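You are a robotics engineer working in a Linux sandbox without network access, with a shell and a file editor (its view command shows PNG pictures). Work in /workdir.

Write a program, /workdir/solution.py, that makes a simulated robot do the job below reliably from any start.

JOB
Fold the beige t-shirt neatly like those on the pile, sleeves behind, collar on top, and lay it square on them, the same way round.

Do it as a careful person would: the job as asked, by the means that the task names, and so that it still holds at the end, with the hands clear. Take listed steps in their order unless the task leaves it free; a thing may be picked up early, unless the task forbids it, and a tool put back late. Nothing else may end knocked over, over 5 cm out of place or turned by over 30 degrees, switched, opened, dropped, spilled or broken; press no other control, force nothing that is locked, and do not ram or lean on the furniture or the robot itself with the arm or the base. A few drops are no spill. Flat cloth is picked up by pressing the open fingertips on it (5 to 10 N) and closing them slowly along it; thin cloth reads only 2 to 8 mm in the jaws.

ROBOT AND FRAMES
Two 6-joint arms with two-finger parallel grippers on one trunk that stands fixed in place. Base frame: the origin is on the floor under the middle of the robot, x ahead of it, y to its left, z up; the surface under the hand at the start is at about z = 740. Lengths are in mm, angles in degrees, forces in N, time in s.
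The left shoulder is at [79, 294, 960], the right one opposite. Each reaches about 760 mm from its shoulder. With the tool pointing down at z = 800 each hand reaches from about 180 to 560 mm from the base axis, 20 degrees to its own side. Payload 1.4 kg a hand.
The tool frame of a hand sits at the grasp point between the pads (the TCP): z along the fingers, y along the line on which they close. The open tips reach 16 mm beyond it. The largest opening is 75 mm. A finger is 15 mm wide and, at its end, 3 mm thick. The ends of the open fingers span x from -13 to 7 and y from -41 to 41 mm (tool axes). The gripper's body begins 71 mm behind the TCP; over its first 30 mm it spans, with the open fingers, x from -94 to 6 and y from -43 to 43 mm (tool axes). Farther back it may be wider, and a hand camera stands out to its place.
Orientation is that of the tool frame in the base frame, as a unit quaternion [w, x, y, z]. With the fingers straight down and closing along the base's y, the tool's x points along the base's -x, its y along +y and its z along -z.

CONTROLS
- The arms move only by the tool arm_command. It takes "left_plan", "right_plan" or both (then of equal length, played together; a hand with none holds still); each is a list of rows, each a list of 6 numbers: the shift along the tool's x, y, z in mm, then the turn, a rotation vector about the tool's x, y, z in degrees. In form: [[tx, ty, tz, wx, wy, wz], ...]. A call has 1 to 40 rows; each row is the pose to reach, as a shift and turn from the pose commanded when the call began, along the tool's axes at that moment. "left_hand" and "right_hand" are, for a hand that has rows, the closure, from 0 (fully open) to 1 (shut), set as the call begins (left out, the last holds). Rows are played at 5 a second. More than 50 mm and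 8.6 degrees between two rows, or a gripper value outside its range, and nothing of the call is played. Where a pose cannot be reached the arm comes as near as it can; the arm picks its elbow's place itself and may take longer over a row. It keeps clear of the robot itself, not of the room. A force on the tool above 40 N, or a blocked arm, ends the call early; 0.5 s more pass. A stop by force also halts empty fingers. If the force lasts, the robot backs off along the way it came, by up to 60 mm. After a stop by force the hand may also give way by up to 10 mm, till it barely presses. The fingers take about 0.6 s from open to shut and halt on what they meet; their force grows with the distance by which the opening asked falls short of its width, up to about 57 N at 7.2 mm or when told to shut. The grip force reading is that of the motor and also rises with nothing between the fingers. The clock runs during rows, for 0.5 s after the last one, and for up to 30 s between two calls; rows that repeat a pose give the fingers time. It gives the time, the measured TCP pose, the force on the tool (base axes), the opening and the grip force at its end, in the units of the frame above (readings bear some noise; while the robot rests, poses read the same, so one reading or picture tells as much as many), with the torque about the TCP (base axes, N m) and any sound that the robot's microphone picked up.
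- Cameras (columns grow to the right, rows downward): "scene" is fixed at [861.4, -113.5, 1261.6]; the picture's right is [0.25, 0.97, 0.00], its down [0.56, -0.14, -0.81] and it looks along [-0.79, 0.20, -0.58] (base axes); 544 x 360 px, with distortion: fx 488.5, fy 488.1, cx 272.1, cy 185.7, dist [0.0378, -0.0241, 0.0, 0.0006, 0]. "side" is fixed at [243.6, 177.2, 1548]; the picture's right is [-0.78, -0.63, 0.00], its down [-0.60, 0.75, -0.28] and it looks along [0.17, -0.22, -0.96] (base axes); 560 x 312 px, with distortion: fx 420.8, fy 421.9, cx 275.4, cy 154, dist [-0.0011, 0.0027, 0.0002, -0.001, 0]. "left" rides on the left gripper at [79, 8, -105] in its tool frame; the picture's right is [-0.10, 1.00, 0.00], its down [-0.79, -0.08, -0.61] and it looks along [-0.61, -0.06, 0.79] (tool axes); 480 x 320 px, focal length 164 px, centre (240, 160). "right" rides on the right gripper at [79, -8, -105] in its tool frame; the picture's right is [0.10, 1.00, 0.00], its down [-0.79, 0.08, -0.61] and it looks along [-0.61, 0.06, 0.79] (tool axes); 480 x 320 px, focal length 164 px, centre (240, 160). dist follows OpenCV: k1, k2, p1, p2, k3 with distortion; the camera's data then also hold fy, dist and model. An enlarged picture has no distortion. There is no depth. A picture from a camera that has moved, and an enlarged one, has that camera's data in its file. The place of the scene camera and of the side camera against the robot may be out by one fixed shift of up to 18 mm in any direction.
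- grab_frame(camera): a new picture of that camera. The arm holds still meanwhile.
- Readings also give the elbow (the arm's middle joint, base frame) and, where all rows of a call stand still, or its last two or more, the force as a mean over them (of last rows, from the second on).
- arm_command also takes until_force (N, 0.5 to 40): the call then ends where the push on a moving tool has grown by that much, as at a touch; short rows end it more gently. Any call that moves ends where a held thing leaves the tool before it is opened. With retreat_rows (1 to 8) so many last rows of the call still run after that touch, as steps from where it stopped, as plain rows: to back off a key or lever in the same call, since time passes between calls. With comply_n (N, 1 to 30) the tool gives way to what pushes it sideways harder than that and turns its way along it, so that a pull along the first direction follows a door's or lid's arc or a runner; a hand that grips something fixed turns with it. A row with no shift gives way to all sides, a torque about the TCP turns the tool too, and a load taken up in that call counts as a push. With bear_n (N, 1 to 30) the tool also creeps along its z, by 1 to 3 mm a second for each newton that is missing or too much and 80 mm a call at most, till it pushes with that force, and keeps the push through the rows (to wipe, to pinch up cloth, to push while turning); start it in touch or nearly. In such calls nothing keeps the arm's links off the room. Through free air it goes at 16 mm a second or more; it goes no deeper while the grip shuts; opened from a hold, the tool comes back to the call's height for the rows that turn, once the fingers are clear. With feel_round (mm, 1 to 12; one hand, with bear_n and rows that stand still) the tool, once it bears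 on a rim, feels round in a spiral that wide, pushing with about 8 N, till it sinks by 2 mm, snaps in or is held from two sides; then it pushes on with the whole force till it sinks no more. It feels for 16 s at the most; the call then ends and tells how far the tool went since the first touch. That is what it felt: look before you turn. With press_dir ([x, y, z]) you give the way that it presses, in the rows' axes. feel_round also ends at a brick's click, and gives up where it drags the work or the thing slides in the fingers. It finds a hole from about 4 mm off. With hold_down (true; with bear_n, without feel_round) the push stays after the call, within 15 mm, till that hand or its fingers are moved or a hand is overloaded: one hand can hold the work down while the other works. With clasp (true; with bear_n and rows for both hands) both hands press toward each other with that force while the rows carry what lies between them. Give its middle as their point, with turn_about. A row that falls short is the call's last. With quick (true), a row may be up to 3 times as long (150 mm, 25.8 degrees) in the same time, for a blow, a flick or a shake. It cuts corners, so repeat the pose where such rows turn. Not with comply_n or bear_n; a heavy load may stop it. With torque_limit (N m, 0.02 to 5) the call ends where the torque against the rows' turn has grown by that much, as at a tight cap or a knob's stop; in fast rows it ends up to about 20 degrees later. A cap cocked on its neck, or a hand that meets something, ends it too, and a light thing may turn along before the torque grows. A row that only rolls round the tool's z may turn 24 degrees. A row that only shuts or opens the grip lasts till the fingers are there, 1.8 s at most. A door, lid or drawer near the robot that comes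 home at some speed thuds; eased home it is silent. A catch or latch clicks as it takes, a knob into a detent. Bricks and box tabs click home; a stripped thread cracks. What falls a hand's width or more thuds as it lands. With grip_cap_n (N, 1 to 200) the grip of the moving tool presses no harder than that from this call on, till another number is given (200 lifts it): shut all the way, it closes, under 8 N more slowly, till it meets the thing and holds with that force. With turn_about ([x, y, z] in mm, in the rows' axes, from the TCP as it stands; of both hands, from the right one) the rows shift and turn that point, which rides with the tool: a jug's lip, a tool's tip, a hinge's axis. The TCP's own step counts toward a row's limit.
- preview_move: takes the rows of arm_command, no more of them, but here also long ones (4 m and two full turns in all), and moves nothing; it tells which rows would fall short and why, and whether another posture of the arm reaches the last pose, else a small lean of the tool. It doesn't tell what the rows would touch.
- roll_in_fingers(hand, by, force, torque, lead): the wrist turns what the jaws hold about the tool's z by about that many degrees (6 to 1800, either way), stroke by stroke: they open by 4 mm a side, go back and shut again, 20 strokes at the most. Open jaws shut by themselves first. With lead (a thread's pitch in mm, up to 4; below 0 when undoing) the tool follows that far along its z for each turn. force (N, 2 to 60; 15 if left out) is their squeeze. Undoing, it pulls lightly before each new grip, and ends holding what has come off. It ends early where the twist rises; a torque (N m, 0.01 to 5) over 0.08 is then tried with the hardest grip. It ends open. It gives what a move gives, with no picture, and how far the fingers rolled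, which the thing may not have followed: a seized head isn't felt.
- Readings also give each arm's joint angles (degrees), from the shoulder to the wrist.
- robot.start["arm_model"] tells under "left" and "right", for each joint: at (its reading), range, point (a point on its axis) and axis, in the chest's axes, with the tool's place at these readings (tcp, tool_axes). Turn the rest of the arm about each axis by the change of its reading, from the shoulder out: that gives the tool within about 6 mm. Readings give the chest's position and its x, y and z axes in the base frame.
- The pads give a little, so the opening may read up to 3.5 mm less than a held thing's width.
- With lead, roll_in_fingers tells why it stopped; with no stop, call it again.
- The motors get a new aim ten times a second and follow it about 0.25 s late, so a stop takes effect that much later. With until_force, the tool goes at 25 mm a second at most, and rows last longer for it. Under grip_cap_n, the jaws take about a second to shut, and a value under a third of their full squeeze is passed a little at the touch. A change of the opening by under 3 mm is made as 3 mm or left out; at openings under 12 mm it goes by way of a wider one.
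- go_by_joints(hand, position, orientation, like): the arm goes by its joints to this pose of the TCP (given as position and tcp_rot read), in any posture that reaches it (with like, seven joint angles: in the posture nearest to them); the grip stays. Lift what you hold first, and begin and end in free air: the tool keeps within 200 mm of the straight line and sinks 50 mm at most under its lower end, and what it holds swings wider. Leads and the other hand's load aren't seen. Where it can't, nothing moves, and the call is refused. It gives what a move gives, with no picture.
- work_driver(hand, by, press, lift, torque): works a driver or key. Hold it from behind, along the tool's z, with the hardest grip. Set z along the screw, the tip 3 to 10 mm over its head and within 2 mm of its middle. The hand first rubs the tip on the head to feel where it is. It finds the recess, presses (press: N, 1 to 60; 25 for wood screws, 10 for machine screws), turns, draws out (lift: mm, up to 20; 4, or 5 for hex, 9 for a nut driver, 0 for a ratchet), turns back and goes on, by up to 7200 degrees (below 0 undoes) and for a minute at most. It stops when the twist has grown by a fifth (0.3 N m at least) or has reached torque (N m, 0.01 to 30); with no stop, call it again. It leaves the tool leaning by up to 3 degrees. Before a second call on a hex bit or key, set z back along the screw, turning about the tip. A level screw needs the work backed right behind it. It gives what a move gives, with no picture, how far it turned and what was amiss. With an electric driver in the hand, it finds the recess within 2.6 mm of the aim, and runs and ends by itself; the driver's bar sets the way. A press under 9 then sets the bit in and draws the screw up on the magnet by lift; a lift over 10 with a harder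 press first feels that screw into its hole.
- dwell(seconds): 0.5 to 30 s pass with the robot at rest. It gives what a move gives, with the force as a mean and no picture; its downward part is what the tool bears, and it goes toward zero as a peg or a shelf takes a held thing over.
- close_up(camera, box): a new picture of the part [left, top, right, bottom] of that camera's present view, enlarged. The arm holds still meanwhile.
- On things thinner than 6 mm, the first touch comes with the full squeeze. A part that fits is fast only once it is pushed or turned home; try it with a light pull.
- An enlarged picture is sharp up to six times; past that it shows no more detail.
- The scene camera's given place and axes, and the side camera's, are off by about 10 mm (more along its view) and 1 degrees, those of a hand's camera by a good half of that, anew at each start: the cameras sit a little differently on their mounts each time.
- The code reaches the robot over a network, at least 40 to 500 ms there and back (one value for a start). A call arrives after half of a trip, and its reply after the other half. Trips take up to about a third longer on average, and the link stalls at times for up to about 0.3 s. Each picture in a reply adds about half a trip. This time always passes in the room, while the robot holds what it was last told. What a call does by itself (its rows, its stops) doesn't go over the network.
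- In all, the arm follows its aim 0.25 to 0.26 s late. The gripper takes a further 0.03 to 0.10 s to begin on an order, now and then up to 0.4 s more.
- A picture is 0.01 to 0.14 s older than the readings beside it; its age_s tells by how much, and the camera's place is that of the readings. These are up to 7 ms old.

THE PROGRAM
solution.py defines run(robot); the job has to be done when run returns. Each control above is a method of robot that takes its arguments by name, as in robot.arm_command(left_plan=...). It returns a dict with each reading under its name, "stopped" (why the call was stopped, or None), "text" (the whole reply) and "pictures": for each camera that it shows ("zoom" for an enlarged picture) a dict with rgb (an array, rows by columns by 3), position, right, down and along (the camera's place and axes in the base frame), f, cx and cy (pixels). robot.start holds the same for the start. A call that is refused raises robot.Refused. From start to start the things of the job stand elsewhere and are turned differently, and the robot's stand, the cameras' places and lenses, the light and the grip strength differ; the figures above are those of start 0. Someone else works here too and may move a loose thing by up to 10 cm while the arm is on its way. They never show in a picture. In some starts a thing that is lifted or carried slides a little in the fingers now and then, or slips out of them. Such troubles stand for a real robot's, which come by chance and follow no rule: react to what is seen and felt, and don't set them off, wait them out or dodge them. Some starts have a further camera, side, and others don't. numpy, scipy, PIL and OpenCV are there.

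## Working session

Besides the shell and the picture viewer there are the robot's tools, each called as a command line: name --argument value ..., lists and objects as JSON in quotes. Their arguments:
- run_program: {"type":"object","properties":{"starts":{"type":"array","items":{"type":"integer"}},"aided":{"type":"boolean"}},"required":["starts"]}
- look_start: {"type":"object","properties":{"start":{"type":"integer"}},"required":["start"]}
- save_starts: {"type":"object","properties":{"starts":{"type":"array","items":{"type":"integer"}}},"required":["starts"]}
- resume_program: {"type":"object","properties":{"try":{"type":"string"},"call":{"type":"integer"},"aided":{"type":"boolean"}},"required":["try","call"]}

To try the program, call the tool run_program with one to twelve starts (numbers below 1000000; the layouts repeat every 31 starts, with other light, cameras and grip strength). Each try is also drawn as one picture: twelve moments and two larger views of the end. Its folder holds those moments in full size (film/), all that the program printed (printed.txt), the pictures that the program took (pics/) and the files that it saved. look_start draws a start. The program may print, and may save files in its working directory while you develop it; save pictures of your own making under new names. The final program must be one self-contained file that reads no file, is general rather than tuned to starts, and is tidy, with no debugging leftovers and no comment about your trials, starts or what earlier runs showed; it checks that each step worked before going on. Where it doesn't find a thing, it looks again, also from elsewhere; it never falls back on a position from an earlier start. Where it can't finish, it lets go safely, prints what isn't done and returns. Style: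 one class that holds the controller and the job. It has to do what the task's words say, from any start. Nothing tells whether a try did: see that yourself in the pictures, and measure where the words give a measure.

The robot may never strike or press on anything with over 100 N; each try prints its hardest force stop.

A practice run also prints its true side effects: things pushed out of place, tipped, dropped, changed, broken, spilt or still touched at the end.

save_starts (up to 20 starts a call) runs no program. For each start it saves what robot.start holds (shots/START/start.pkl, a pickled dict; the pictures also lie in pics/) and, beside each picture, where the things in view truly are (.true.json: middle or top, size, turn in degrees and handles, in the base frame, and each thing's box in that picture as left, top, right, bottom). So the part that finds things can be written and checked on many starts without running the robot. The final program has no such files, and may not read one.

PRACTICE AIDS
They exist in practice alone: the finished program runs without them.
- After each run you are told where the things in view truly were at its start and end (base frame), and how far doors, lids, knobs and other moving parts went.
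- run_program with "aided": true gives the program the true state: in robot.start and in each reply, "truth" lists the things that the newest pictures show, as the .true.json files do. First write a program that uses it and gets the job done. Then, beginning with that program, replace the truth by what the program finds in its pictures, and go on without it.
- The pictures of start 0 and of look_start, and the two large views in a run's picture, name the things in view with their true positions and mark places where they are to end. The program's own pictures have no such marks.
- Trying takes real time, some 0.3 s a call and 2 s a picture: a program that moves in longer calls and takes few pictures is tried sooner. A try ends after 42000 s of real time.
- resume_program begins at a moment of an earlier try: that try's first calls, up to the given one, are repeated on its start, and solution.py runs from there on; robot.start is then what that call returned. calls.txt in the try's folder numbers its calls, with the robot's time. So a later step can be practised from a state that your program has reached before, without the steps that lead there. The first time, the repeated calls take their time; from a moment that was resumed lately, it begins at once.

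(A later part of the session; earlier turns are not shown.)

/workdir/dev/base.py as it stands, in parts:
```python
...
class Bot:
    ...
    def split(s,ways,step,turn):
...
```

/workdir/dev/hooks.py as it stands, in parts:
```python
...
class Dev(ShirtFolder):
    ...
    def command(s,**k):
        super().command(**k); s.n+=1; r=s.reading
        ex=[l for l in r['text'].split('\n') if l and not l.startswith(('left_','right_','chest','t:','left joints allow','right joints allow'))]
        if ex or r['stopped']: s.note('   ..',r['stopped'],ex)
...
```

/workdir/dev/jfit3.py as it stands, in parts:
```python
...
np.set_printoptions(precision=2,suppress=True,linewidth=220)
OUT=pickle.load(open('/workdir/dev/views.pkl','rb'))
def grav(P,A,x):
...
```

run_program --starts '[0,1,22,25,9,27,5,16,3,6,15,23]' --aided true

```text
start 0: the program ran to its end; ended at 179 s after 103 calls; force stops 0; side effects: none; picture: runs/015_start0/film.png
truly, at the start (base frame, mm): beige t-shirt middle [494.0, 53.0, 742.0], its own corners (two of the hem, then the upper outer ends) [[315.0, -168.0, 742.0], [227.0, 153.0, 742.0], [538.0, 327.0, 743.0], [671.0, -160.0, 743.0]], the middle of its top edge [690.0, 107.0, 742.0], 100% lying open; side handle middle [444.0, 470.0, 762.0], turned -75.0 degrees; water pan middle [230.0, 458.0, 772.0], turned -75.0 degrees; lid knob middle [343.0, 499.0, 757.0], turned -75.0 degrees; handle rest middle [438.0, 494.0, 750.0], turned -75.0 degrees; side handle middle [431.0, 518.0, 762.0], turned -75.0 degrees; folded beige t-shirt middle [522.0, -326.0, 771.0], turned -80.0 degrees; folded beige t-shirt middle [523.0, -318.0, 750.0], turned -83.0 degrees
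truly, at the end (base frame, mm): beige t-shirt middle [519.0, -319.0, 801.0], its own corners (two of the hem, then the upper outer ends) [[577.0, -245.0, 783.0], [581.0, -358.0, 783.0], [578.0, -277.0, 791.0], [566.0, -335.0, 795.0]], the middle of its top edge [604.0, -329.0, 785.0], 27% lying open; water pan middle [230.0, 458.0, 772.0], turned -75.0 degrees; lid knob middle [343.0, 499.0, 757.0], turned -75.0 degrees; fire door middle [148.0, 594.0, 784.0], turned -75.0 degrees; handle rest middle [438.0, 494.0, 750.0], turned -75.0 degrees; folded beige t-shirt middle [522.0, -326.0, 771.0], turned -80.0 degrees; folded beige t-shirt middle [523.0, -318.0, 750.0], turned -83.0 degrees; parts stand middle [123.0, 678.0, 763.0], turned -75.0 degrees

start 1: the program ran to its end; ended at 219 s after 121 calls; force stops 0; side effects: none; picture: runs/015_start1/film.png
truly, at the start (base frame, mm): beige t-shirt middle [494.0, 124.0, 742.0], its own corners (two of the hem, then the upper outer ends) [[315.0, -98.0, 742.0], [227.0, 224.0, 742.0], [538.0, 398.0, 743.0], [671.0, -89.0, 743.0]], the middle of its top edge [690.0, 178.0, 742.0], 100% lying open; folded beige t-shirt middle [508.0, -275.0, 771.0], turned -81.0 degrees; folded beige t-shirt middle [509.0, -267.0, 750.0], turned -84.0 degrees; water pan middle [230.0, 529.0, 772.0], turned -75.0 degrees; side handle middle [444.0, 541.0, 762.0], turned -75.0 degrees; lid knob middle [343.0, 570.0, 757.0], turned -75.0 degrees; handle rest middle [438.0, 565.0, 750.0], turned -75.0 degrees; side handle middle [431.0, 589.0, 762.0], turned -75.0 degrees
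truly, at the end (base frame, mm): beige t-shirt middle [463.0, -278.0, 794.0], its own corners (two of the hem, then the upper outer ends) [[615.0, -187.0, 793.0], [596.0, -373.0, 775.0], [463.0, -214.0, 803.0], [459.0, -337.0, 793.0]], the middle of its top edge [545.0, -251.0, 788.0], 31% lying open; water pan middle [230.0, 529.0, 772.0], turned -75.0 degrees; lid knob middle [343.0, 570.0, 757.0], turned -75.0 degrees; fire door middle [148.0, 664.0, 784.0], turned -75.0 degrees; handle rest middle [438.0, 565.0, 750.0], turned -75.0 degrees; folded beige t-shirt middle [508.0, -275.0, 771.0], turned -81.0 degrees; folded beige t-shirt middle [509.0, -267.0, 750.0], turned -84.0 degrees; smoker lid middle [349.0, 717.0, 775.0], turned -75.0 degrees; parts stand middle [123.0, 748.0, 763.0], turned -75.0 degrees

start 22: the program ran to its end; ended at 181 s after 115 calls; force stops 0; side effects: none; picture: runs/015_start22/film.png
truly, at the start (base frame, mm): beige t-shirt middle [459.0, -53.0, 742.0], its own corners (two of the hem, then the upper outer ends) [[279.0, -274.0, 742.0], [191.0, 47.0, 742.0], [503.0, 221.0, 743.0], [636.0, -266.0, 743.0]], the middle of its top edge [654.0, 1.0, 742.0], 100% lying open; water pan middle [194.0, 352.0, 772.0], turned -75.0 degrees; lid knob middle [307.0, 393.0, 757.0], turned -75.0 degrees; side handle middle [409.0, 364.0, 762.0], turned -75.0 degrees; folded beige t-shirt middle [473.0, -506.0, 771.0], turned -92.0 degrees; folded beige t-shirt middle [475.0, -501.0, 750.0], turned -94.0 degrees; handle rest middle [402.0, 388.0, 750.0], turned -75.0 degrees; side handle middle [396.0, 412.0, 762.0], turned -75.0 degrees
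truly, at the end (base frame, mm): beige t-shirt middle [483.0, -523.0, 801.0], its own corners (two of the hem, then the upper outer ends) [[460.0, -424.0, 786.0], [525.0, -477.0, 786.0], [495.0, -554.0, 799.0], [496.0, -555.0, 790.0]], the middle of its top edge [570.0, -501.0, 789.0], 25% lying open; lid knob middle [307.0, 393.0, 757.0], turned -75.0 degrees; water pan middle [194.0, 352.0, 772.0], turned -75.0 degrees; smoker lid middle [314.0, 540.0, 775.0], turned -75.0 degrees; side handle middle [396.0, 412.0, 762.0], turned -75.0 degrees; side handle middle [409.0, 364.0, 762.0], turned -75.0 degrees; handle rest middle [402.0, 388.0, 750.0], turned -75.0 degrees; folded beige t-shirt middle [473.0, -506.0, 771.0], turned -92.0 degrees; folded beige t-shirt middle [475.0, -501.0, 750.0], turned -94.0 degrees; leaflet middle [606.0, 605.0, 873.0], turned -75.0 degrees

start 25: the program ran to its end; ended at 194 s after 125 calls; force stops 0; side effects: none; picture: runs/015_start25/film.png
truly, at the start (base frame, mm): beige t-shirt middle [530.0, 89.0, 742.0], its own corners (two of the hem, then the upper outer ends) [[350.0, -133.0, 742.0], [262.0, 188.0, 742.0], [574.0, 363.0, 743.0], [707.0, -124.0, 743.0]], the middle of its top edge [725.0, 142.0, 742.0], 100% lying open; water pan middle [265.0, 493.0, 772.0], turned -75.0 degrees; lid knob middle [378.0, 535.0, 757.0], turned -75.0 degrees; side handle middle [480.0, 505.0, 762.0], turned -75.0 degrees; handle rest middle [473.0, 530.0, 750.0], turned -75.0 degrees; side handle middle [466.0, 554.0, 762.0], turned -75.0 degrees; folded beige t-shirt middle [551.0, -290.0, 771.0], turned -70.0 degrees; folded beige t-shirt middle [550.0, -280.0, 750.0], turned -73.0 degrees
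truly, at the end (base frame, mm): beige t-shirt middle [548.0, -295.0, 803.0], its own corners (two of the hem, then the upper outer ends) [[503.0, -247.0, 783.0], [587.0, -370.0, 790.0], [519.0, -247.0, 811.0], [544.0, -340.0, 797.0]], the middle of its top edge [613.0, -259.0, 800.0], 19% lying open; water pan middle [265.0, 493.0, 772.0], turned -75.0 degrees; lid knob middle [378.0, 535.0, 757.0], turned -75.0 degrees; fire door middle [183.0, 629.0, 784.0], turned -75.0 degrees; side handle middle [480.0, 505.0, 762.0], turned -75.0 degrees; side handle middle [466.0, 554.0, 762.0], turned -75.0 degrees; handle rest middle [473.0, 530.0, 750.0], turned -75.0 degrees; smoker lid middle [385.0, 682.0, 775.0], turned -75.0 degrees; folded beige t-shirt middle [551.0, -290.0, 771.0], turned -70.0 degrees; folded beige t-shirt middle [550.0, -280.0, 750.0], turned -73.0 degrees; parts stand middle [158.0, 713.0, 763.0], turned -75.0 degrees

start 9: the program ran to its end; ended at 177 s after 93 calls; force stops 0; side effects: none; picture: runs/015_start9/film.png
truly, at the start (base frame, mm): beige t-shirt middle [459.0, 18.0, 742.0], its own corners (two of the hem, then the upper outer ends) [[279.0, -204.0, 742.0], [191.0, 118.0, 742.0], [503.0, 292.0, 743.0], [636.0, -195.0, 743.0]], the middle of its top edge [654.0, 72.0, 742.0], 100% lying open; side handle middle [409.0, 435.0, 762.0], turned -75.0 degrees; lid knob middle [307.0, 464.0, 757.0], turned -75.0 degrees; water pan middle [194.0, 423.0, 772.0], turned -75.0 degrees; handle rest middle [402.0, 459.0, 750.0], turned -75.0 degrees; side handle middle [396.0, 483.0, 762.0], turned -75.0 degrees; folded beige t-shirt middle [471.0, -390.0, 771.0], turned -86.0 degrees; folded beige t-shirt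 middle [473.0, -384.0, 750.0], turned -89.0 degrees; smoker lid middle [314.0, 611.0, 775.0], turned -75.0 degrees
truly, at the end (base frame, mm): beige t-shirt middle [464.0, -393.0, 797.0], its own corners (two of the hem, then the upper outer ends) [[574.0, -312.0, 792.0], [584.0, -482.0, 801.0], [492.0, -388.0, 803.0], [475.0, -456.0, 797.0]], the middle of its top edge [565.0, -382.0, 815.0], 27% lying open; water pan middle [194.0, 423.0, 772.0], turned -75.0 degrees; side handle middle [409.0, 435.0, 762.0], turned -75.0 degrees; side handle middle [396.0, 483.0, 762.0], turned -75.0 degrees; handle rest middle [402.0, 459.0, 750.0], turned -75.0 degrees; folded beige t-shirt middle [471.0, -390.0, 771.0], turned -86.0 degrees; folded beige t-shirt middle [473.0, -384.0, 750.0], turned -89.0 degrees; parts stand middle [88.0, 642.0, 763.0], turned -75.0 degrees; leaflet middle [606.0, 675.0, 873.0], turned -75.0 degrees

start 27: the program ran to its end; ended at 155 s after 85 calls; force stops 0; side effects: none; picture: runs/015_start27/film.png
truly, at the start (base frame, mm): beige t-shirt middle [494.0, 53.0, 742.0], its own corners (two of the hem, then the upper outer ends) [[315.0, -168.0, 742.0], [227.0, 153.0, 742.0], [538.0, 327.0, 743.0], [671.0, -160.0, 743.0]], the middle of its top edge [690.0, 107.0, 742.0], 100% lying open; side handle middle [444.0, 470.0, 762.0], turned -75.0 degrees; water pan middle [230.0, 458.0, 772.0], turned -75.0 degrees; lid knob middle [343.0, 499.0, 757.0], turned -75.0 degrees; handle rest middle [438.0, 494.0, 750.0], turned -75.0 degrees; side handle middle [431.0, 518.0, 762.0], turned -75.0 degrees; folded beige t-shirt middle [576.0, -368.0, 771.0], turned -87.0 degrees; folded beige t-shirt middle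 [578.0, -362.0, 750.0], turned -90.0 degrees
truly, at the end (base frame, mm): beige t-shirt middle [583.0, -349.0, 796.0], its own corners (two of the hem, then the upper outer ends) [[666.0, -238.0, 754.0], [685.0, -426.0, 800.0], [651.0, -307.0, 782.0], [607.0, -398.0, 814.0]], the middle of its top edge [676.0, -349.0, 802.0], 25% lying open; water pan middle [230.0, 458.0, 772.0], turned -75.0 degrees; fire door middle [148.0, 594.0, 784.0], turned -75.0 degrees; folded beige t-shirt middle [576.0, -368.0, 771.0], turned -87.0 degrees; folded beige t-shirt middle [578.0, -362.0, 750.0], turned -90.0 degrees; parts stand middle [123.0, 678.0, 763.0], turned -75.0 degrees

start 5: the program ran to its end; ended at 155 s after 93 calls; force stops 0; side effects: none; picture: runs/015_start5/film.png
truly, at the start (base frame, mm): beige t-shirt middle [459.0, -53.0, 742.0], its own corners (two of the hem, then the upper outer ends) [[279.0, -274.0, 742.0], [191.0, 47.0, 742.0], [503.0, 221.0, 743.0], [636.0, -266.0, 743.0]], the middle of its top edge [654.0, 1.0, 742.0], 100% lying open; water pan middle [194.0, 352.0, 772.0], turned -75.0 degrees; side handle middle [409.0, 364.0, 762.0], turned -75.0 degrees; lid knob middle [307.0, 393.0, 757.0], turned -75.0 degrees; handle rest middle [402.0, 388.0, 750.0], turned -75.0 degrees; side handle middle [396.0, 412.0, 762.0], turned -75.0 degrees; folded beige t-shirt middle [478.0, -476.0, 771.0], turned -73.0 degrees; folded beige t-shirt middle [478.0, -466.0, 750.0], turned -76.0 degrees
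truly, at the end (base frame, mm): beige t-shirt middle [478.0, -498.0, 790.0], its own corners (two of the hem, then the upper outer ends) [[434.0, -360.0, 741.0], [522.0, -552.0, 783.0], [530.0, -572.0, 741.0], [510.0, -523.0, 802.0]], the middle of its top edge [574.0, -448.0, 783.0], 31% lying open; lid knob middle [307.0, 393.0, 757.0], turned -75.0 degrees; water pan middle [194.0, 352.0, 772.0], turned -75.0 degrees; smoker lid middle [314.0, 540.0, 775.0], turned -75.0 degrees; side handle middle [396.0, 412.0, 762.0], turned -75.0 degrees; side handle middle [409.0, 364.0, 762.0], turned -75.0 degrees; handle rest middle [402.0, 388.0, 750.0], turned -75.0 degrees; folded beige t-shirt middle [478.0, -476.0, 771.0], turned -73.0 degrees; folded beige t-shirt middle [478.0, -466.0, 750.0], turned -76.0 degrees; parts stand middle [88.0, 572.0, 763.0], turned -75.0 degrees; leaflet middle [606.0, 605.0, 873.0], turned -75.0 degrees

start 16: the program ran to its end; ended at 146 s after 85 calls; force stops 1, the hardest at 40 N; side effects: none; picture: runs/015_start16/film.png
truly, at the start (base frame, mm): beige t-shirt middle [530.0, 89.0, 742.0], its own corners (two of the hem, then the upper outer ends) [[350.0, -133.0, 742.0], [262.0, 188.0, 742.0], [574.0, 363.0, 743.0], [707.0, -124.0, 743.0]], the middle of its top edge [725.0, 142.0, 742.0], 100% lying open; folded beige t-shirt middle [551.0, -345.0, 771.0], turned -85.0 degrees; water pan middle [265.0, 493.0, 772.0], turned -75.0 degrees; folded beige t-shirt middle [552.0, -338.0, 750.0], turned -87.0 degrees; lid knob middle [378.0, 535.0, 757.0], turned -75.0 degrees; side handle middle [480.0, 505.0, 762.0], turned -75.0 degrees
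truly, at the end (base frame, mm): beige t-shirt middle [568.0, -342.0, 803.0], its own corners (two of the hem, then the upper outer ends) [[602.0, -251.0, 794.0], [607.0, -376.0, 785.0], [704.0, -376.0, 748.0], [647.0, -275.0, 786.0]], the middle of its top edge [618.0, -323.0, 785.0], 26% lying open; water pan middle [265.0, 493.0, 772.0], turned -75.0 degrees; fire door middle [183.0, 629.0, 784.0], turned -75.0 degrees; side handle middle [480.0, 505.0, 762.0], turned -75.0 degrees; side handle middle [466.0, 554.0, 762.0], turned -75.0 degrees; handle rest middle [473.0, 530.0, 750.0], turned -75.0 degrees; smoker lid middle [385.0, 682.0, 775.0], turned -75.0 degrees; folded beige t-shirt middle [551.0, -345.0, 771.0], turned -85.0 degrees; folded beige t-shirt middle [552.0, -338.0, 750.0], turned -87.0 degrees; parts stand middle [158.0, 713.0, 763.0], turned -75.0 degrees

start 3: the program ran to its end; ended at 162 s after 95 calls; force stops 0; side effects: none; picture: runs/015_start3/film.png
truly, at the start (base frame, mm): beige t-shirt middle [459.0, 89.0, 742.0], its own corners (two of the hem, then the upper outer ends) [[279.0, -133.0, 742.0], [191.0, 188.0, 742.0], [503.0, 363.0, 743.0], [636.0, -124.0, 743.0]], the middle of its top edge [654.0, 142.0, 742.0], 100% lying open; side handle middle [409.0, 505.0, 762.0], turned -75.0 degrees; lid knob middle [307.0, 535.0, 757.0], turned -75.0 degrees; water pan middle [194.0, 493.0, 772.0], turned -75.0 degrees; handle rest middle [402.0, 530.0, 750.0], turned -75.0 degrees; side handle middle [396.0, 554.0, 762.0], turned -75.0 degrees; folded beige t-shirt middle [482.0, -295.0, 771.0], turned -81.0 degrees; folded beige t-shirt middle [482.0, -288.0, 750.0], turned -83.0 degrees
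truly, at the end (base frame, mm): beige t-shirt middle [468.0, -291.0, 803.0], its own corners (two of the hem, then the upper outer ends) [[481.0, -177.0, 742.0], [442.0, -305.0, 803.0], [529.0, -265.0, 804.0], [494.0, -344.0, 825.0]], the middle of its top edge [568.0, -293.0, 803.0], 22% lying open; water pan middle [194.0, 493.0, 772.0], turned -75.0 degrees; lid knob middle [307.0, 535.0, 757.0], turned -75.0 degrees; side handle middle [409.0, 505.0, 762.0], turned -75.0 degrees; handle rest middle [402.0, 530.0, 750.0], turned -75.0 degrees; folded beige t-shirt middle [482.0, -295.0, 771.0], turned -81.0 degrees; smoker lid middle [314.0, 682.0, 775.0], turned -75.0 degrees; folded beige t-shirt middle [482.0, -288.0, 750.0], turned -83.0 degrees

start 6: the program ran to its end; ended at 194 s after 97 calls; force stops 0; side effects: none; picture: runs/015_start6/film.png
truly, at the start (base frame, mm): beige t-shirt middle [459.0, 160.0, 742.0], its own corners (two of the hem, then the upper outer ends) [[279.0, -62.0, 742.0], [191.0, 259.0, 742.0], [503.0, 433.0, 743.0], [636.0, -54.0, 743.0]], the middle of its top edge [654.0, 213.0, 742.0], 100% lying open; folded beige t-shirt middle [487.0, -283.0, 771.0], turned -88.0 degrees; folded beige t-shirt middle [489.0, -277.0, 750.0], turned -90.0 degrees; water pan middle [194.0, 564.0, 772.0], turned -75.0 degrees; side handle middle [409.0, 576.0, 762.0], turned -75.0 degrees; lid knob middle [307.0, 605.0, 757.0], turned -75.0 degrees; handle rest middle [402.0, 600.0, 750.0], turned -75.0 degrees; side handle middle [396.0, 624.0, 762.0], turned -75.0 degrees
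truly, at the end (base frame, mm): beige t-shirt middle [454.0, -279.0, 795.0], its own corners (two of the hem, then the upper outer ends) [[440.0, -164.0, 783.0], [442.0, -308.0, 782.0], [466.0, -288.0, 803.0], [466.0, -331.0, 803.0]], the middle of its top edge [555.0, -294.0, 783.0], 26% lying open; water pan middle [194.0, 564.0, 772.0], turned -75.0 degrees; lid knob middle [307.0, 605.0, 757.0], turned -75.0 degrees; handle rest middle [402.0, 600.0, 750.0], turned -75.0 degrees; folded beige t-shirt middle [490.0, -268.0, 750.0], turned -92.0 degrees; fire door middle [112.0, 700.0, 784.0], turned -75.0 degrees; folded beige t-shirt middle [493.0, -216.0, 771.0], turned -97.0 degrees; smoker lid middle [314.0, 752.0, 775.0], turned -75.0 degrees

start 15: the program ran to its end; ended at 153 s after 93 calls; force stops 0; side effects: none; picture: runs/015_start15/film.png
truly, at the start (base frame, mm): beige t-shirt middle [459.0, 18.0, 742.0], its own corners (two of the hem, then the upper outer ends) [[279.0, -204.0, 742.0], [191.0, 118.0, 742.0], [503.0, 292.0, 743.0], [636.0, -195.0, 743.0]], the middle of its top edge [654.0, 72.0, 742.0], 100% lying open; folded beige t-shirt middle [519.0, -383.0, 771.0], turned -62.0 degrees; folded beige t-shirt middle [521.0, -376.0, 750.0], turned -65.0 degrees; water pan middle [194.0, 423.0, 772.0], turned -75.0 degrees; side handle middle [409.0, 435.0, 762.0], turned -75.0 degrees; lid knob middle [307.0, 464.0, 757.0], turned -75.0 degrees; handle rest middle [402.0, 459.0, 750.0], turned -75.0 degrees; side handle middle [396.0, 483.0, 762.0], turned -75.0 degrees
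truly, at the end (base frame, mm): beige t-shirt middle [504.0, -402.0, 797.0], its own corners (two of the hem, then the upper outer ends) [[563.0, -280.0, 799.0], [627.0, -434.0, 782.0], [508.0, -365.0, 802.0], [529.0, -460.0, 791.0]], the middle of its top edge [603.0, -364.0, 783.0], 27% lying open; lid knob middle [307.0, 464.0, 757.0], turned -75.0 degrees; water pan middle [194.0, 423.0, 772.0], turned -75.0 degrees; side handle middle [409.0, 435.0, 762.0], turned -75.0 degrees; handle rest middle [402.0, 459.0, 750.0], turned -75.0 degrees; fire door middle [112.0, 558.0, 784.0], turned -75.0 degrees; smoker lid middle [314.0, 611.0, 775.0], turned -75.0 degrees; folded beige t-shirt middle [519.0, -383.0, 771.0], turned -62.0 degrees; folded beige t-shirt middle [521.0, -376.0, 750.0], turned -65.0 degrees; parts stand middle [88.0, 642.0, 763.0], turned -75.0 degrees

start 23: the program ran to its end; ended at 186 s after 89 calls; force stops 0; side effects: none; picture: runs/015_start23/film.png
truly, at the start (base frame, mm): beige t-shirt middle [459.0, -53.0, 742.0], its own corners (two of the hem, then the upper outer ends) [[279.0, -274.0, 742.0], [191.0, 47.0, 742.0], [503.0, 221.0, 743.0], [636.0, -266.0, 743.0]], the middle of its top edge [654.0, 1.0, 742.0], 100% lying open; water pan middle [194.0, 352.0, 772.0], turned -75.0 degrees; side handle middle [409.0, 364.0, 762.0], turned -75.0 degrees; lid knob middle [307.0, 393.0, 757.0], turned -75.0 degrees; folded beige t-shirt middle [551.0, -476.0, 771.0], turned -100.0 degrees; folded beige t-shirt middle [554.0, -472.0, 750.0], turned -102.0 degrees; handle rest middle [402.0, 388.0, 750.0], turned -75.0 degrees; side handle middle [396.0, 412.0, 762.0], turned -75.0 degrees
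truly, at the end (base frame, mm): beige t-shirt middle [567.0, -482.0, 803.0], its own corners (two of the hem, then the upper outer ends) [[624.0, -472.0, 803.0], [593.0, -503.0, 783.0], [649.0, -494.0, 783.0], [615.0, -529.0, 782.0]], the middle of its top edge [646.0, -550.0, 792.0], 25% lying open; lid knob middle [307.0, 393.0, 757.0], turned -75.0 degrees; water pan middle [194.0, 352.0, 772.0], turned -75.0 degrees; smoker lid middle [314.0, 540.0, 775.0], turned -75.0 degrees; fire door middle [112.0, 488.0, 784.0], turned -75.0 degrees; side handle middle [396.0, 412.0, 762.0], turned -75.0 degrees; side handle middle [409.0, 364.0, 762.0], turned -75.0 degrees; handle rest middle [402.0, 388.0, 750.0], turned -75.0 degrees; parts stand middle [88.0, 572.0, 763.0], turned -75.0 degrees; folded beige t-shirt middle [551.0, -476.0, 771.0], turned -100.0 degrees; folded beige t-shirt middle [554.0, -472.0, 750.0], turned -102.0 degrees; leaflet middle [606.0, 605.0, 873.0], turned -75.0 degrees
```

```bash
cd /workdir; cat > dev/grid.py <<'E'
# grid.py run scale tags starts : one column a start, one row a tag
import sys,glob,cv2,numpy as np
run,sc,tags,starts=int(sys.argv[1]),float(sys.argv[2]),sys.argv[3].split(','),sys.argv[4].split(',')
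rows=[]
for t in tags:
    ims=[]
    for k in starts:
        f=sorted(glob.glob(f'/workdir/runs/{run:03d}_start{k}/d*_{t}.png')); im=cv2.imread(f[-1]) if f else np.zeros((20,20,3),np.uint8)
        im=cv2.resize(im,None,fx=sc,fy=sc,interpolation=cv2.INTER_AREA); cv2.putText(im,k,(2,12),0,.45,(0,255,255),1); ims.append(im)
    rows.append(ims)
w=max(i.shape[1] for r in rows for i in r)+2
cv2.imwrite('/workdir/dev/'+(sys.argv[5] if len(sys.argv)>5 else 'a')+'.png',np.vstack([np.hstack([np.pad(i,((0,max(j.shape[0] for j in r)-i.shape[0]+2),(0,w-i.shape[1]),(0,0))) for i in r]) for r in rows]))
E
python3 dev/grid.py 15 .8 top_right,top_packet,final 0,1,22,25,9,27 a;  python3 dev/grid.py 15 .8 top_right,top_packet,final 5,16,3,6,15,23 b; grep -h -A8 Traceback runs/015_*/log.txt; grep "\.\." runs/015_*/log.txt | cut -c1-260
```

```text
runs/015_start16/log.txt:[33 t=58]    .. stopped in row 15 (right hand): the force on the tool passed its limit at 40 N (the readings are from after the stop); the commanded pose is now the measured one ['stops so far: 1, the hardest at 40 N', 'stopped in row 
runs/015_start16/log.txt:[34 t=60]    .. None ['stops so far: 1, the hardest at 40 N']
runs/015_start16/log.txt:[35 t=61]    .. None ['stops so far: 1, the hardest at 40 N']
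runs/015_start16/log.txt:[36 t=62]    .. None ['stops so far: 1, the hardest at 40 N']
runs/015_start16/log.txt:[37 t=66]    .. None ['stops so far: 1, the hardest at 40 N']
runs/015_start16/log.txt:[39 t=69]    .. None ['stops so far: 1, the hardest at 40 N']
runs/015_start16/log.txt:[40 t=72]    .. None ['stops so far: 1, the hardest at 40 N']
runs/015_start16/log.txt:[42 t=74]    .. None ['stops so far: 1, the hardest at 40 N']
runs/015_start16/log.txt:[43 t=79]    .. None ['stops so far: 1, the hardest at 40 N']
runs/015_start16/log.txt:[44 t=80]    .. None ['stops so far: 1, the hardest at 40 N']
runs/015_start16/log.txt:[45 t=82]    .. None ['stops so far: 1, the hardest at 40 N']
runs/015_start16/log.txt:[46 t=84]    .. None ['stops so far: 1, the hardest at 40 N']
runs/015_start16/log.txt:[47 t=87]    .. None ['stops so far: 1, the hardest at 40 N']
runs/015_start16/log.txt:[50 t=91]    .. None ['stops so far: 1, the hardest at 40 N']
runs/015_start16/log.txt:[52 t=92]    .. None ['stops so far: 1, the hardest at 40 N']
runs/015_start16/log.txt:[53 t=93]    .. None ['stops so far: 1, the hardest at 40 N']
runs/015_start16/log.txt:[54 t=95]    .. None ['stops so far: 1, the hardest at 40 N']
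runs/015_start16/log.txt:[55 t=97]    .. None ['stops so far: 1, the hardest at 40 N']
runs/015_start16/log.txt:[56 t=99]    .. None ['stops so far: 1, the hardest at 40 N']
runs/015_start16/log.txt:[58 t=102]    .. None ['stops so far: 1, the hardest at 40 N']
runs/015_start16/log.txt:[59 t=105]    .. None ['stops so far: 1, the hardest at 40 N']
runs/015_start16/log.txt:[61 t=107]    .. None ['stops so far: 1, the hardest at 40 N']
runs/015_start16/log.txt:[62 t=112]    .. None ['stops so far: 1, the hardest at 40 N']
runs/015_start16/log.txt:[63 t=114]    .. None ['stops so far: 1, the hardest at 40 N']
runs/015_start16/log.txt:[64 t=115]    .. None ['stops so far: 1, the hardest at 40 N']
runs/015_start16/log.txt:[65 t=119]    .. None ['stops so far: 1, the hardest at 40 N']
runs/015_start16/log.txt:[67 t=124]    .. None ['stops so far: 1, the hardest at 40 N']
runs/015_start16/log.txt:[68 t=126]    .. None ['stops so far: 1, the hardest at 40 N']
runs/015_start16/log.txt:[71 t=131]    .. None ['stops so far: 1, the hardest at 40 N']
runs/015_start16/log.txt:[73 t=132]    .. None ['stops so far: 1, the hardest at 40 N']
runs/015_start16/log.txt:[74 t=133]    .. None ['stops so far: 1, the hardest at 40 N']
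runs/015_start16/log.txt:[75 t=135]    .. None ['stops so far: 1, the hardest at 40 N']
runs/015_start16/log.txt:[76 t=136]    .. None ['stops so far: 1, the hardest at 40 N']
runs/015_start16/log.txt:[78 t=139]    .. None ['stops so far: 1, the hardest at 40 N']
runs/015_start16/log.txt:[80 t=142]    .. None ['stops so far: 1, the hardest at 40 N']
runs/015_start16/log.txt:[82 t=146]    .. None ['stops so far: 1, the hardest at 40 N']
```

View /workdir/dev/a.png

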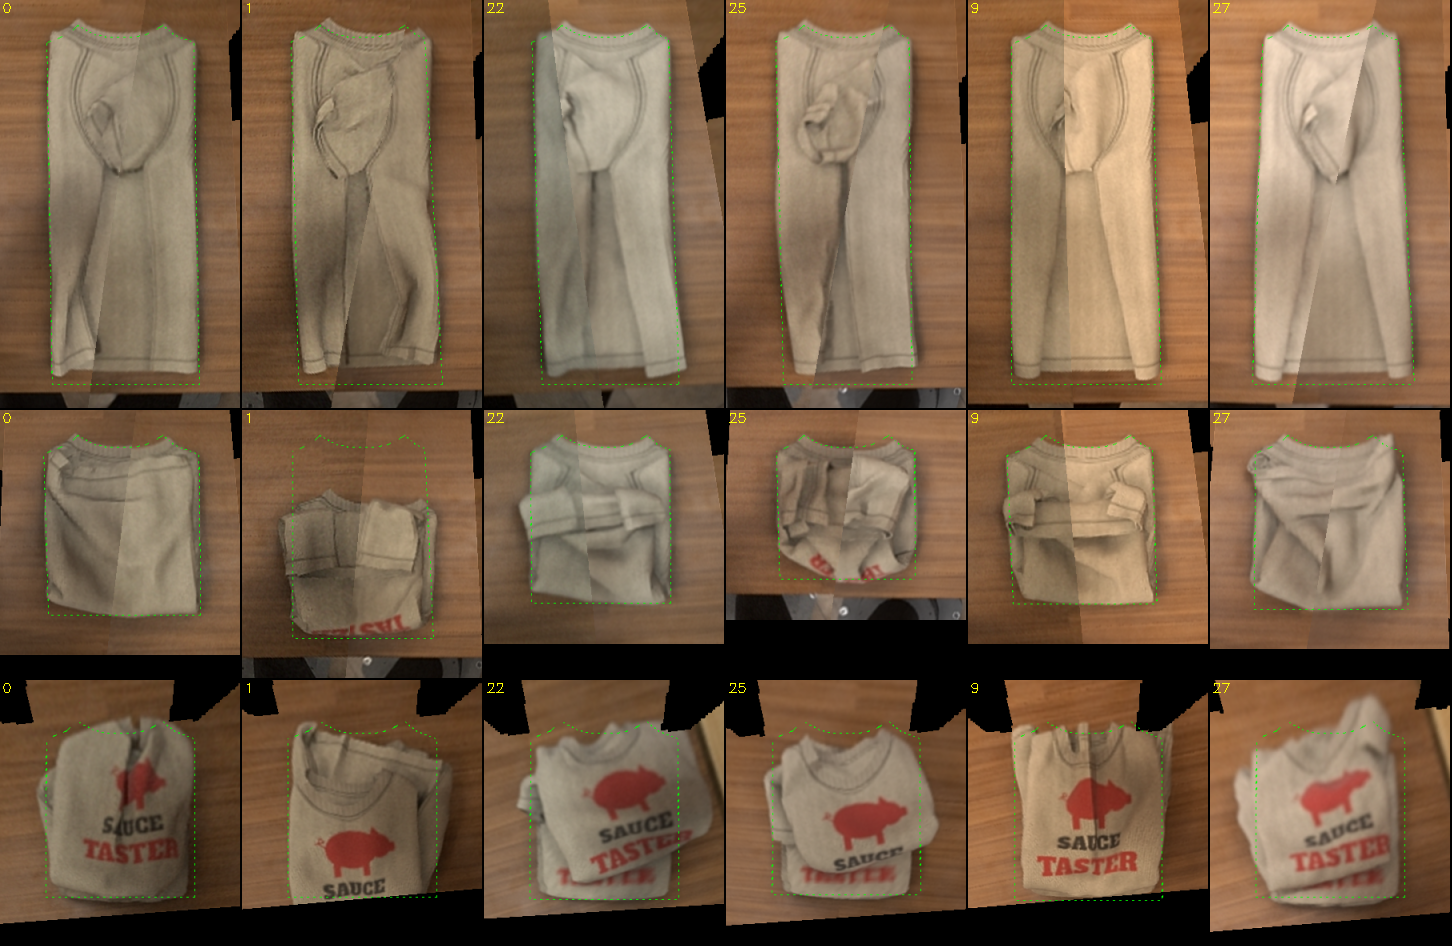

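View /workdir/dev/b.png

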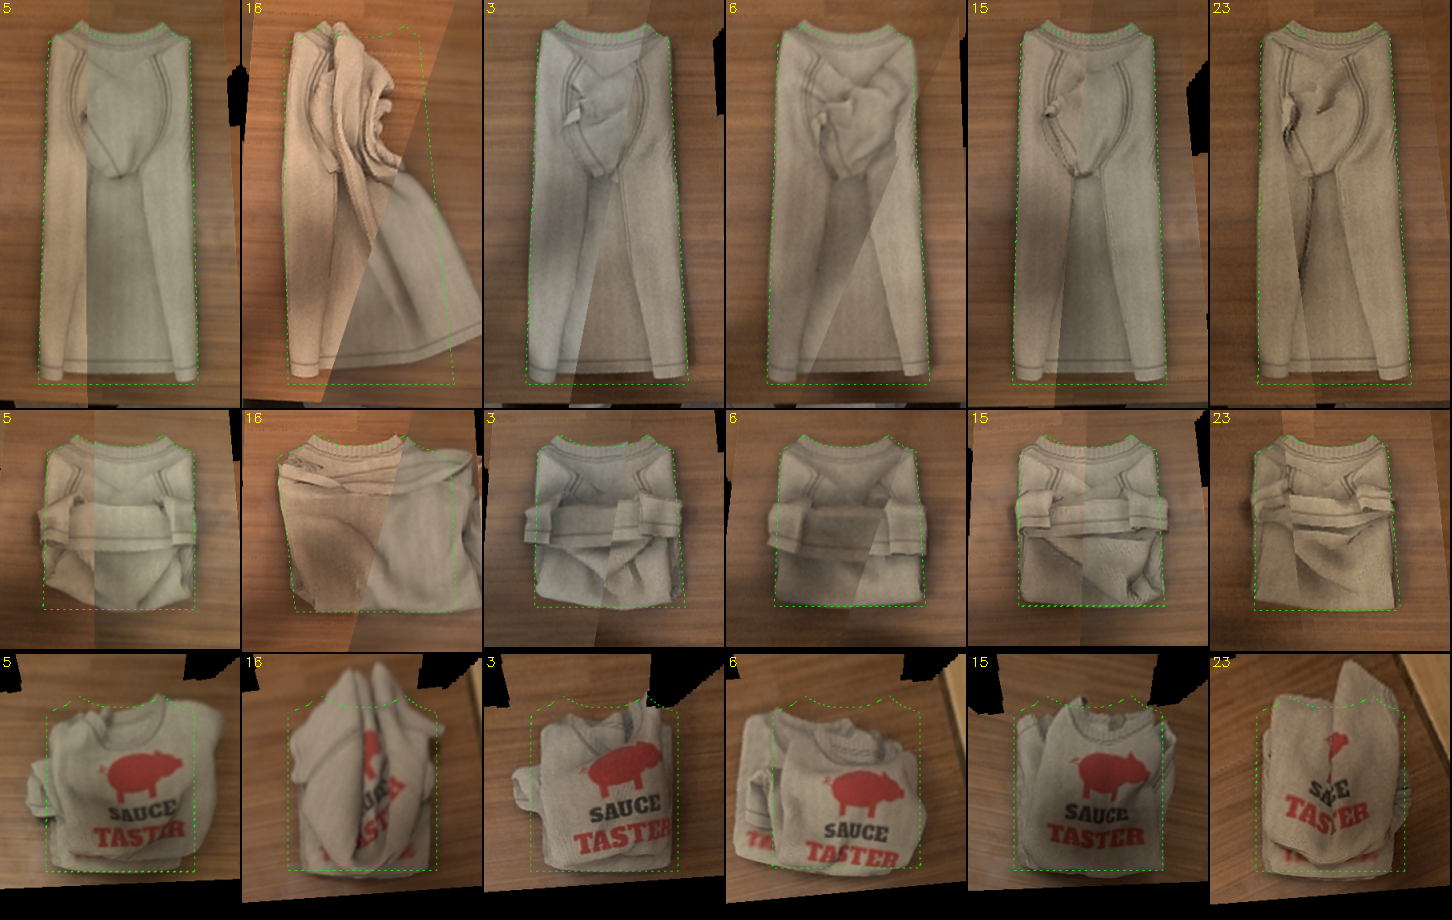

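```bash
cd /workdir; sed -i "s/'right joints allow'))/'right joints allow','stops so far'))/" dev/hooks.py; python3 dev/grid.py 15 .62 laid_scene,hang_scene,over_right,put_right 0,9,15,23,27 a; grep -h "hem inset\|dragged\|packet \|over \|laid\|put\|hanging\|pressed fold" runs/015_start{0,9,15}/log.txt | cut -c1-230; sed -n 12,22p runs/015_start16/log.txt | cut -c1-200
```

```text
[59 t=110] hem inset 20
[65 t=118] dragged [-167.6   -6.9] [  17.1  101.    92.9   89.4   90.8 -100. ] guess [-146.9   -0. ]
[66 t=122] laid {'right': (array([376.5, -73.3]), 35, 5.0, array([-0.1,  0.3, -0.9])), 'left': (array([376.9,  72.5]), 33, 4.7, array([ 0.1, -0.3, -0.9]))}
[77 t=140] survey packet [ 81.3 -56.4  15.8 102.7  98.2  83.4  96.  224.3]
[77 t=140] TRUTH packet hemR,hemL,cuffL,cuffR [[431, -36], [434, 46], [348, -38], [344, 35]] neck [445, -3] top 46.0
[77 t=140] packet 219.41779301724955 191.0
[79 t=146] pressed fold {'right': (array([-3.6, -1.3,  0.2]), [-0.7, -0.4, 7.3])}
[81 t=151] hanging 4.0
[84 t=158] over [220.3  -2.7] 277.32848854095687 [ 0.5 -0.  -0.8]
[87 t=163] put [18.1 -0.7] 65.71324023271347 4.0 [ 0.8  0.1 -0.6]
[43 t=90] hem inset 44
[49 t=106] dragged [-150.4   11. ] [  12.7   92.2   78.5   92.6   96.3 -100. ] guess [-115.9    0. ]
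[50 t=110] laid {'right': (array([350.7, -62.6]), 34, 3.8, array([-0.1,  0.3, -0.9])), 'left': (array([351.2,  83.1]), 30, 4.0, array([ 0.1, -0.3, -0.9]))}
[61 t=130] survey packet [ 55.6 -76.1  11.6  92.5  80.   83.8 102.1 237.8]
[61 t=130] TRUTH packet hemR,hemL,cuffL,cuffR [[364, -49], [344, 82], [370, 5], [352, 44]] neck [453, 4] top 56.0
[61 t=130] packet 209.0697839217856 171.5
[63 t=137] pressed fold {'right': (array([-7. , -8. , -3.8]), [-1.5, -0.6, 8.8])}
[65 t=142] hanging 4.0
[68 t=151] over [279.7   1.9] 264.83761798021794 [ 0.5 -0.1 -0.8]
[71 t=158] put [17.2 -0.9] 66.13068918339798 4.0 [ 0.8  0.  -0.6]
[43 t=79] hem inset 44
[49 t=92] dragged [-175.3    8.6] [  14.1  100.7   81.7   94.    83.8 -100. ] guess [-128.6    0. ]
[50 t=95] laid {'right': (array([352.1, -73.9]), 34, 6.2, array([-0.1,  0.3, -0.9])), 'left': (array([352.8,  76.5]), 33, 3.2, array([ 0.1, -0.3, -0.9]))}
[61 t=112] survey packet [ 49.7 -79.1  12.6 106.7  85.1  87.5  86.3 235.5]
[61 t=112] TRUTH packet hemR,hemL,cuffL,cuffR [[334, -56], [334, 68], [341, -40], [341, 50]] neck [443, 2] top 60.0
[61 t=112] packet 211.62942016997556 178.0
[63 t=118] pressed fold {'right': (array([-2.4, -1. ,  0.7]), [-0.2, 0.5, 9.0])}
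[65 t=123] hanging 5.2
[68 t=131] over [282.4   1.1] 269.2697272348371 [ 0.7 -0.  -0.7]
[71 t=136] put [17.3  0.4] 62.62723317612051 4.8 [ 0.7  0.4 -0.6]
[29 t=50] corner [4.4 2.1] 1
[31 t=53] pressed cuff {'right': (array([-1.4,  0.2,  4.8]), [-8.1, -2.8, 9.8])}
[32 t=55] shut {'right': (array([-1.1,  2.7,  5.4]), 2.6, [-5.1, -2.0, 9.6])}
[32 t=55] drawn in [-9.3 -7.6  0. ]
[33 t=58]    .. stopped in row 15 (right hand): the force on the tool passed its limit at 40 N (the readings are from after the stop); the commanded pose is now the measured one ['stops so far: 1, the
[33 t=58] swung [315.3 -16.1] 7 2.6
[34 t=60]    .. None ['stops so far: 1, the hardest at 40 N']
[35 t=61]    .. None ['stops so far: 1, the hardest at 40 N']
[36 t=62]    .. None ['stops so far: 1, the hardest at 40 N']
[37 t=66]    .. None ['stops so far: 1, the hardest at 40 N']
[39 t=69]    .. None ['stops so far: 1, the hardest at 40 N']
```

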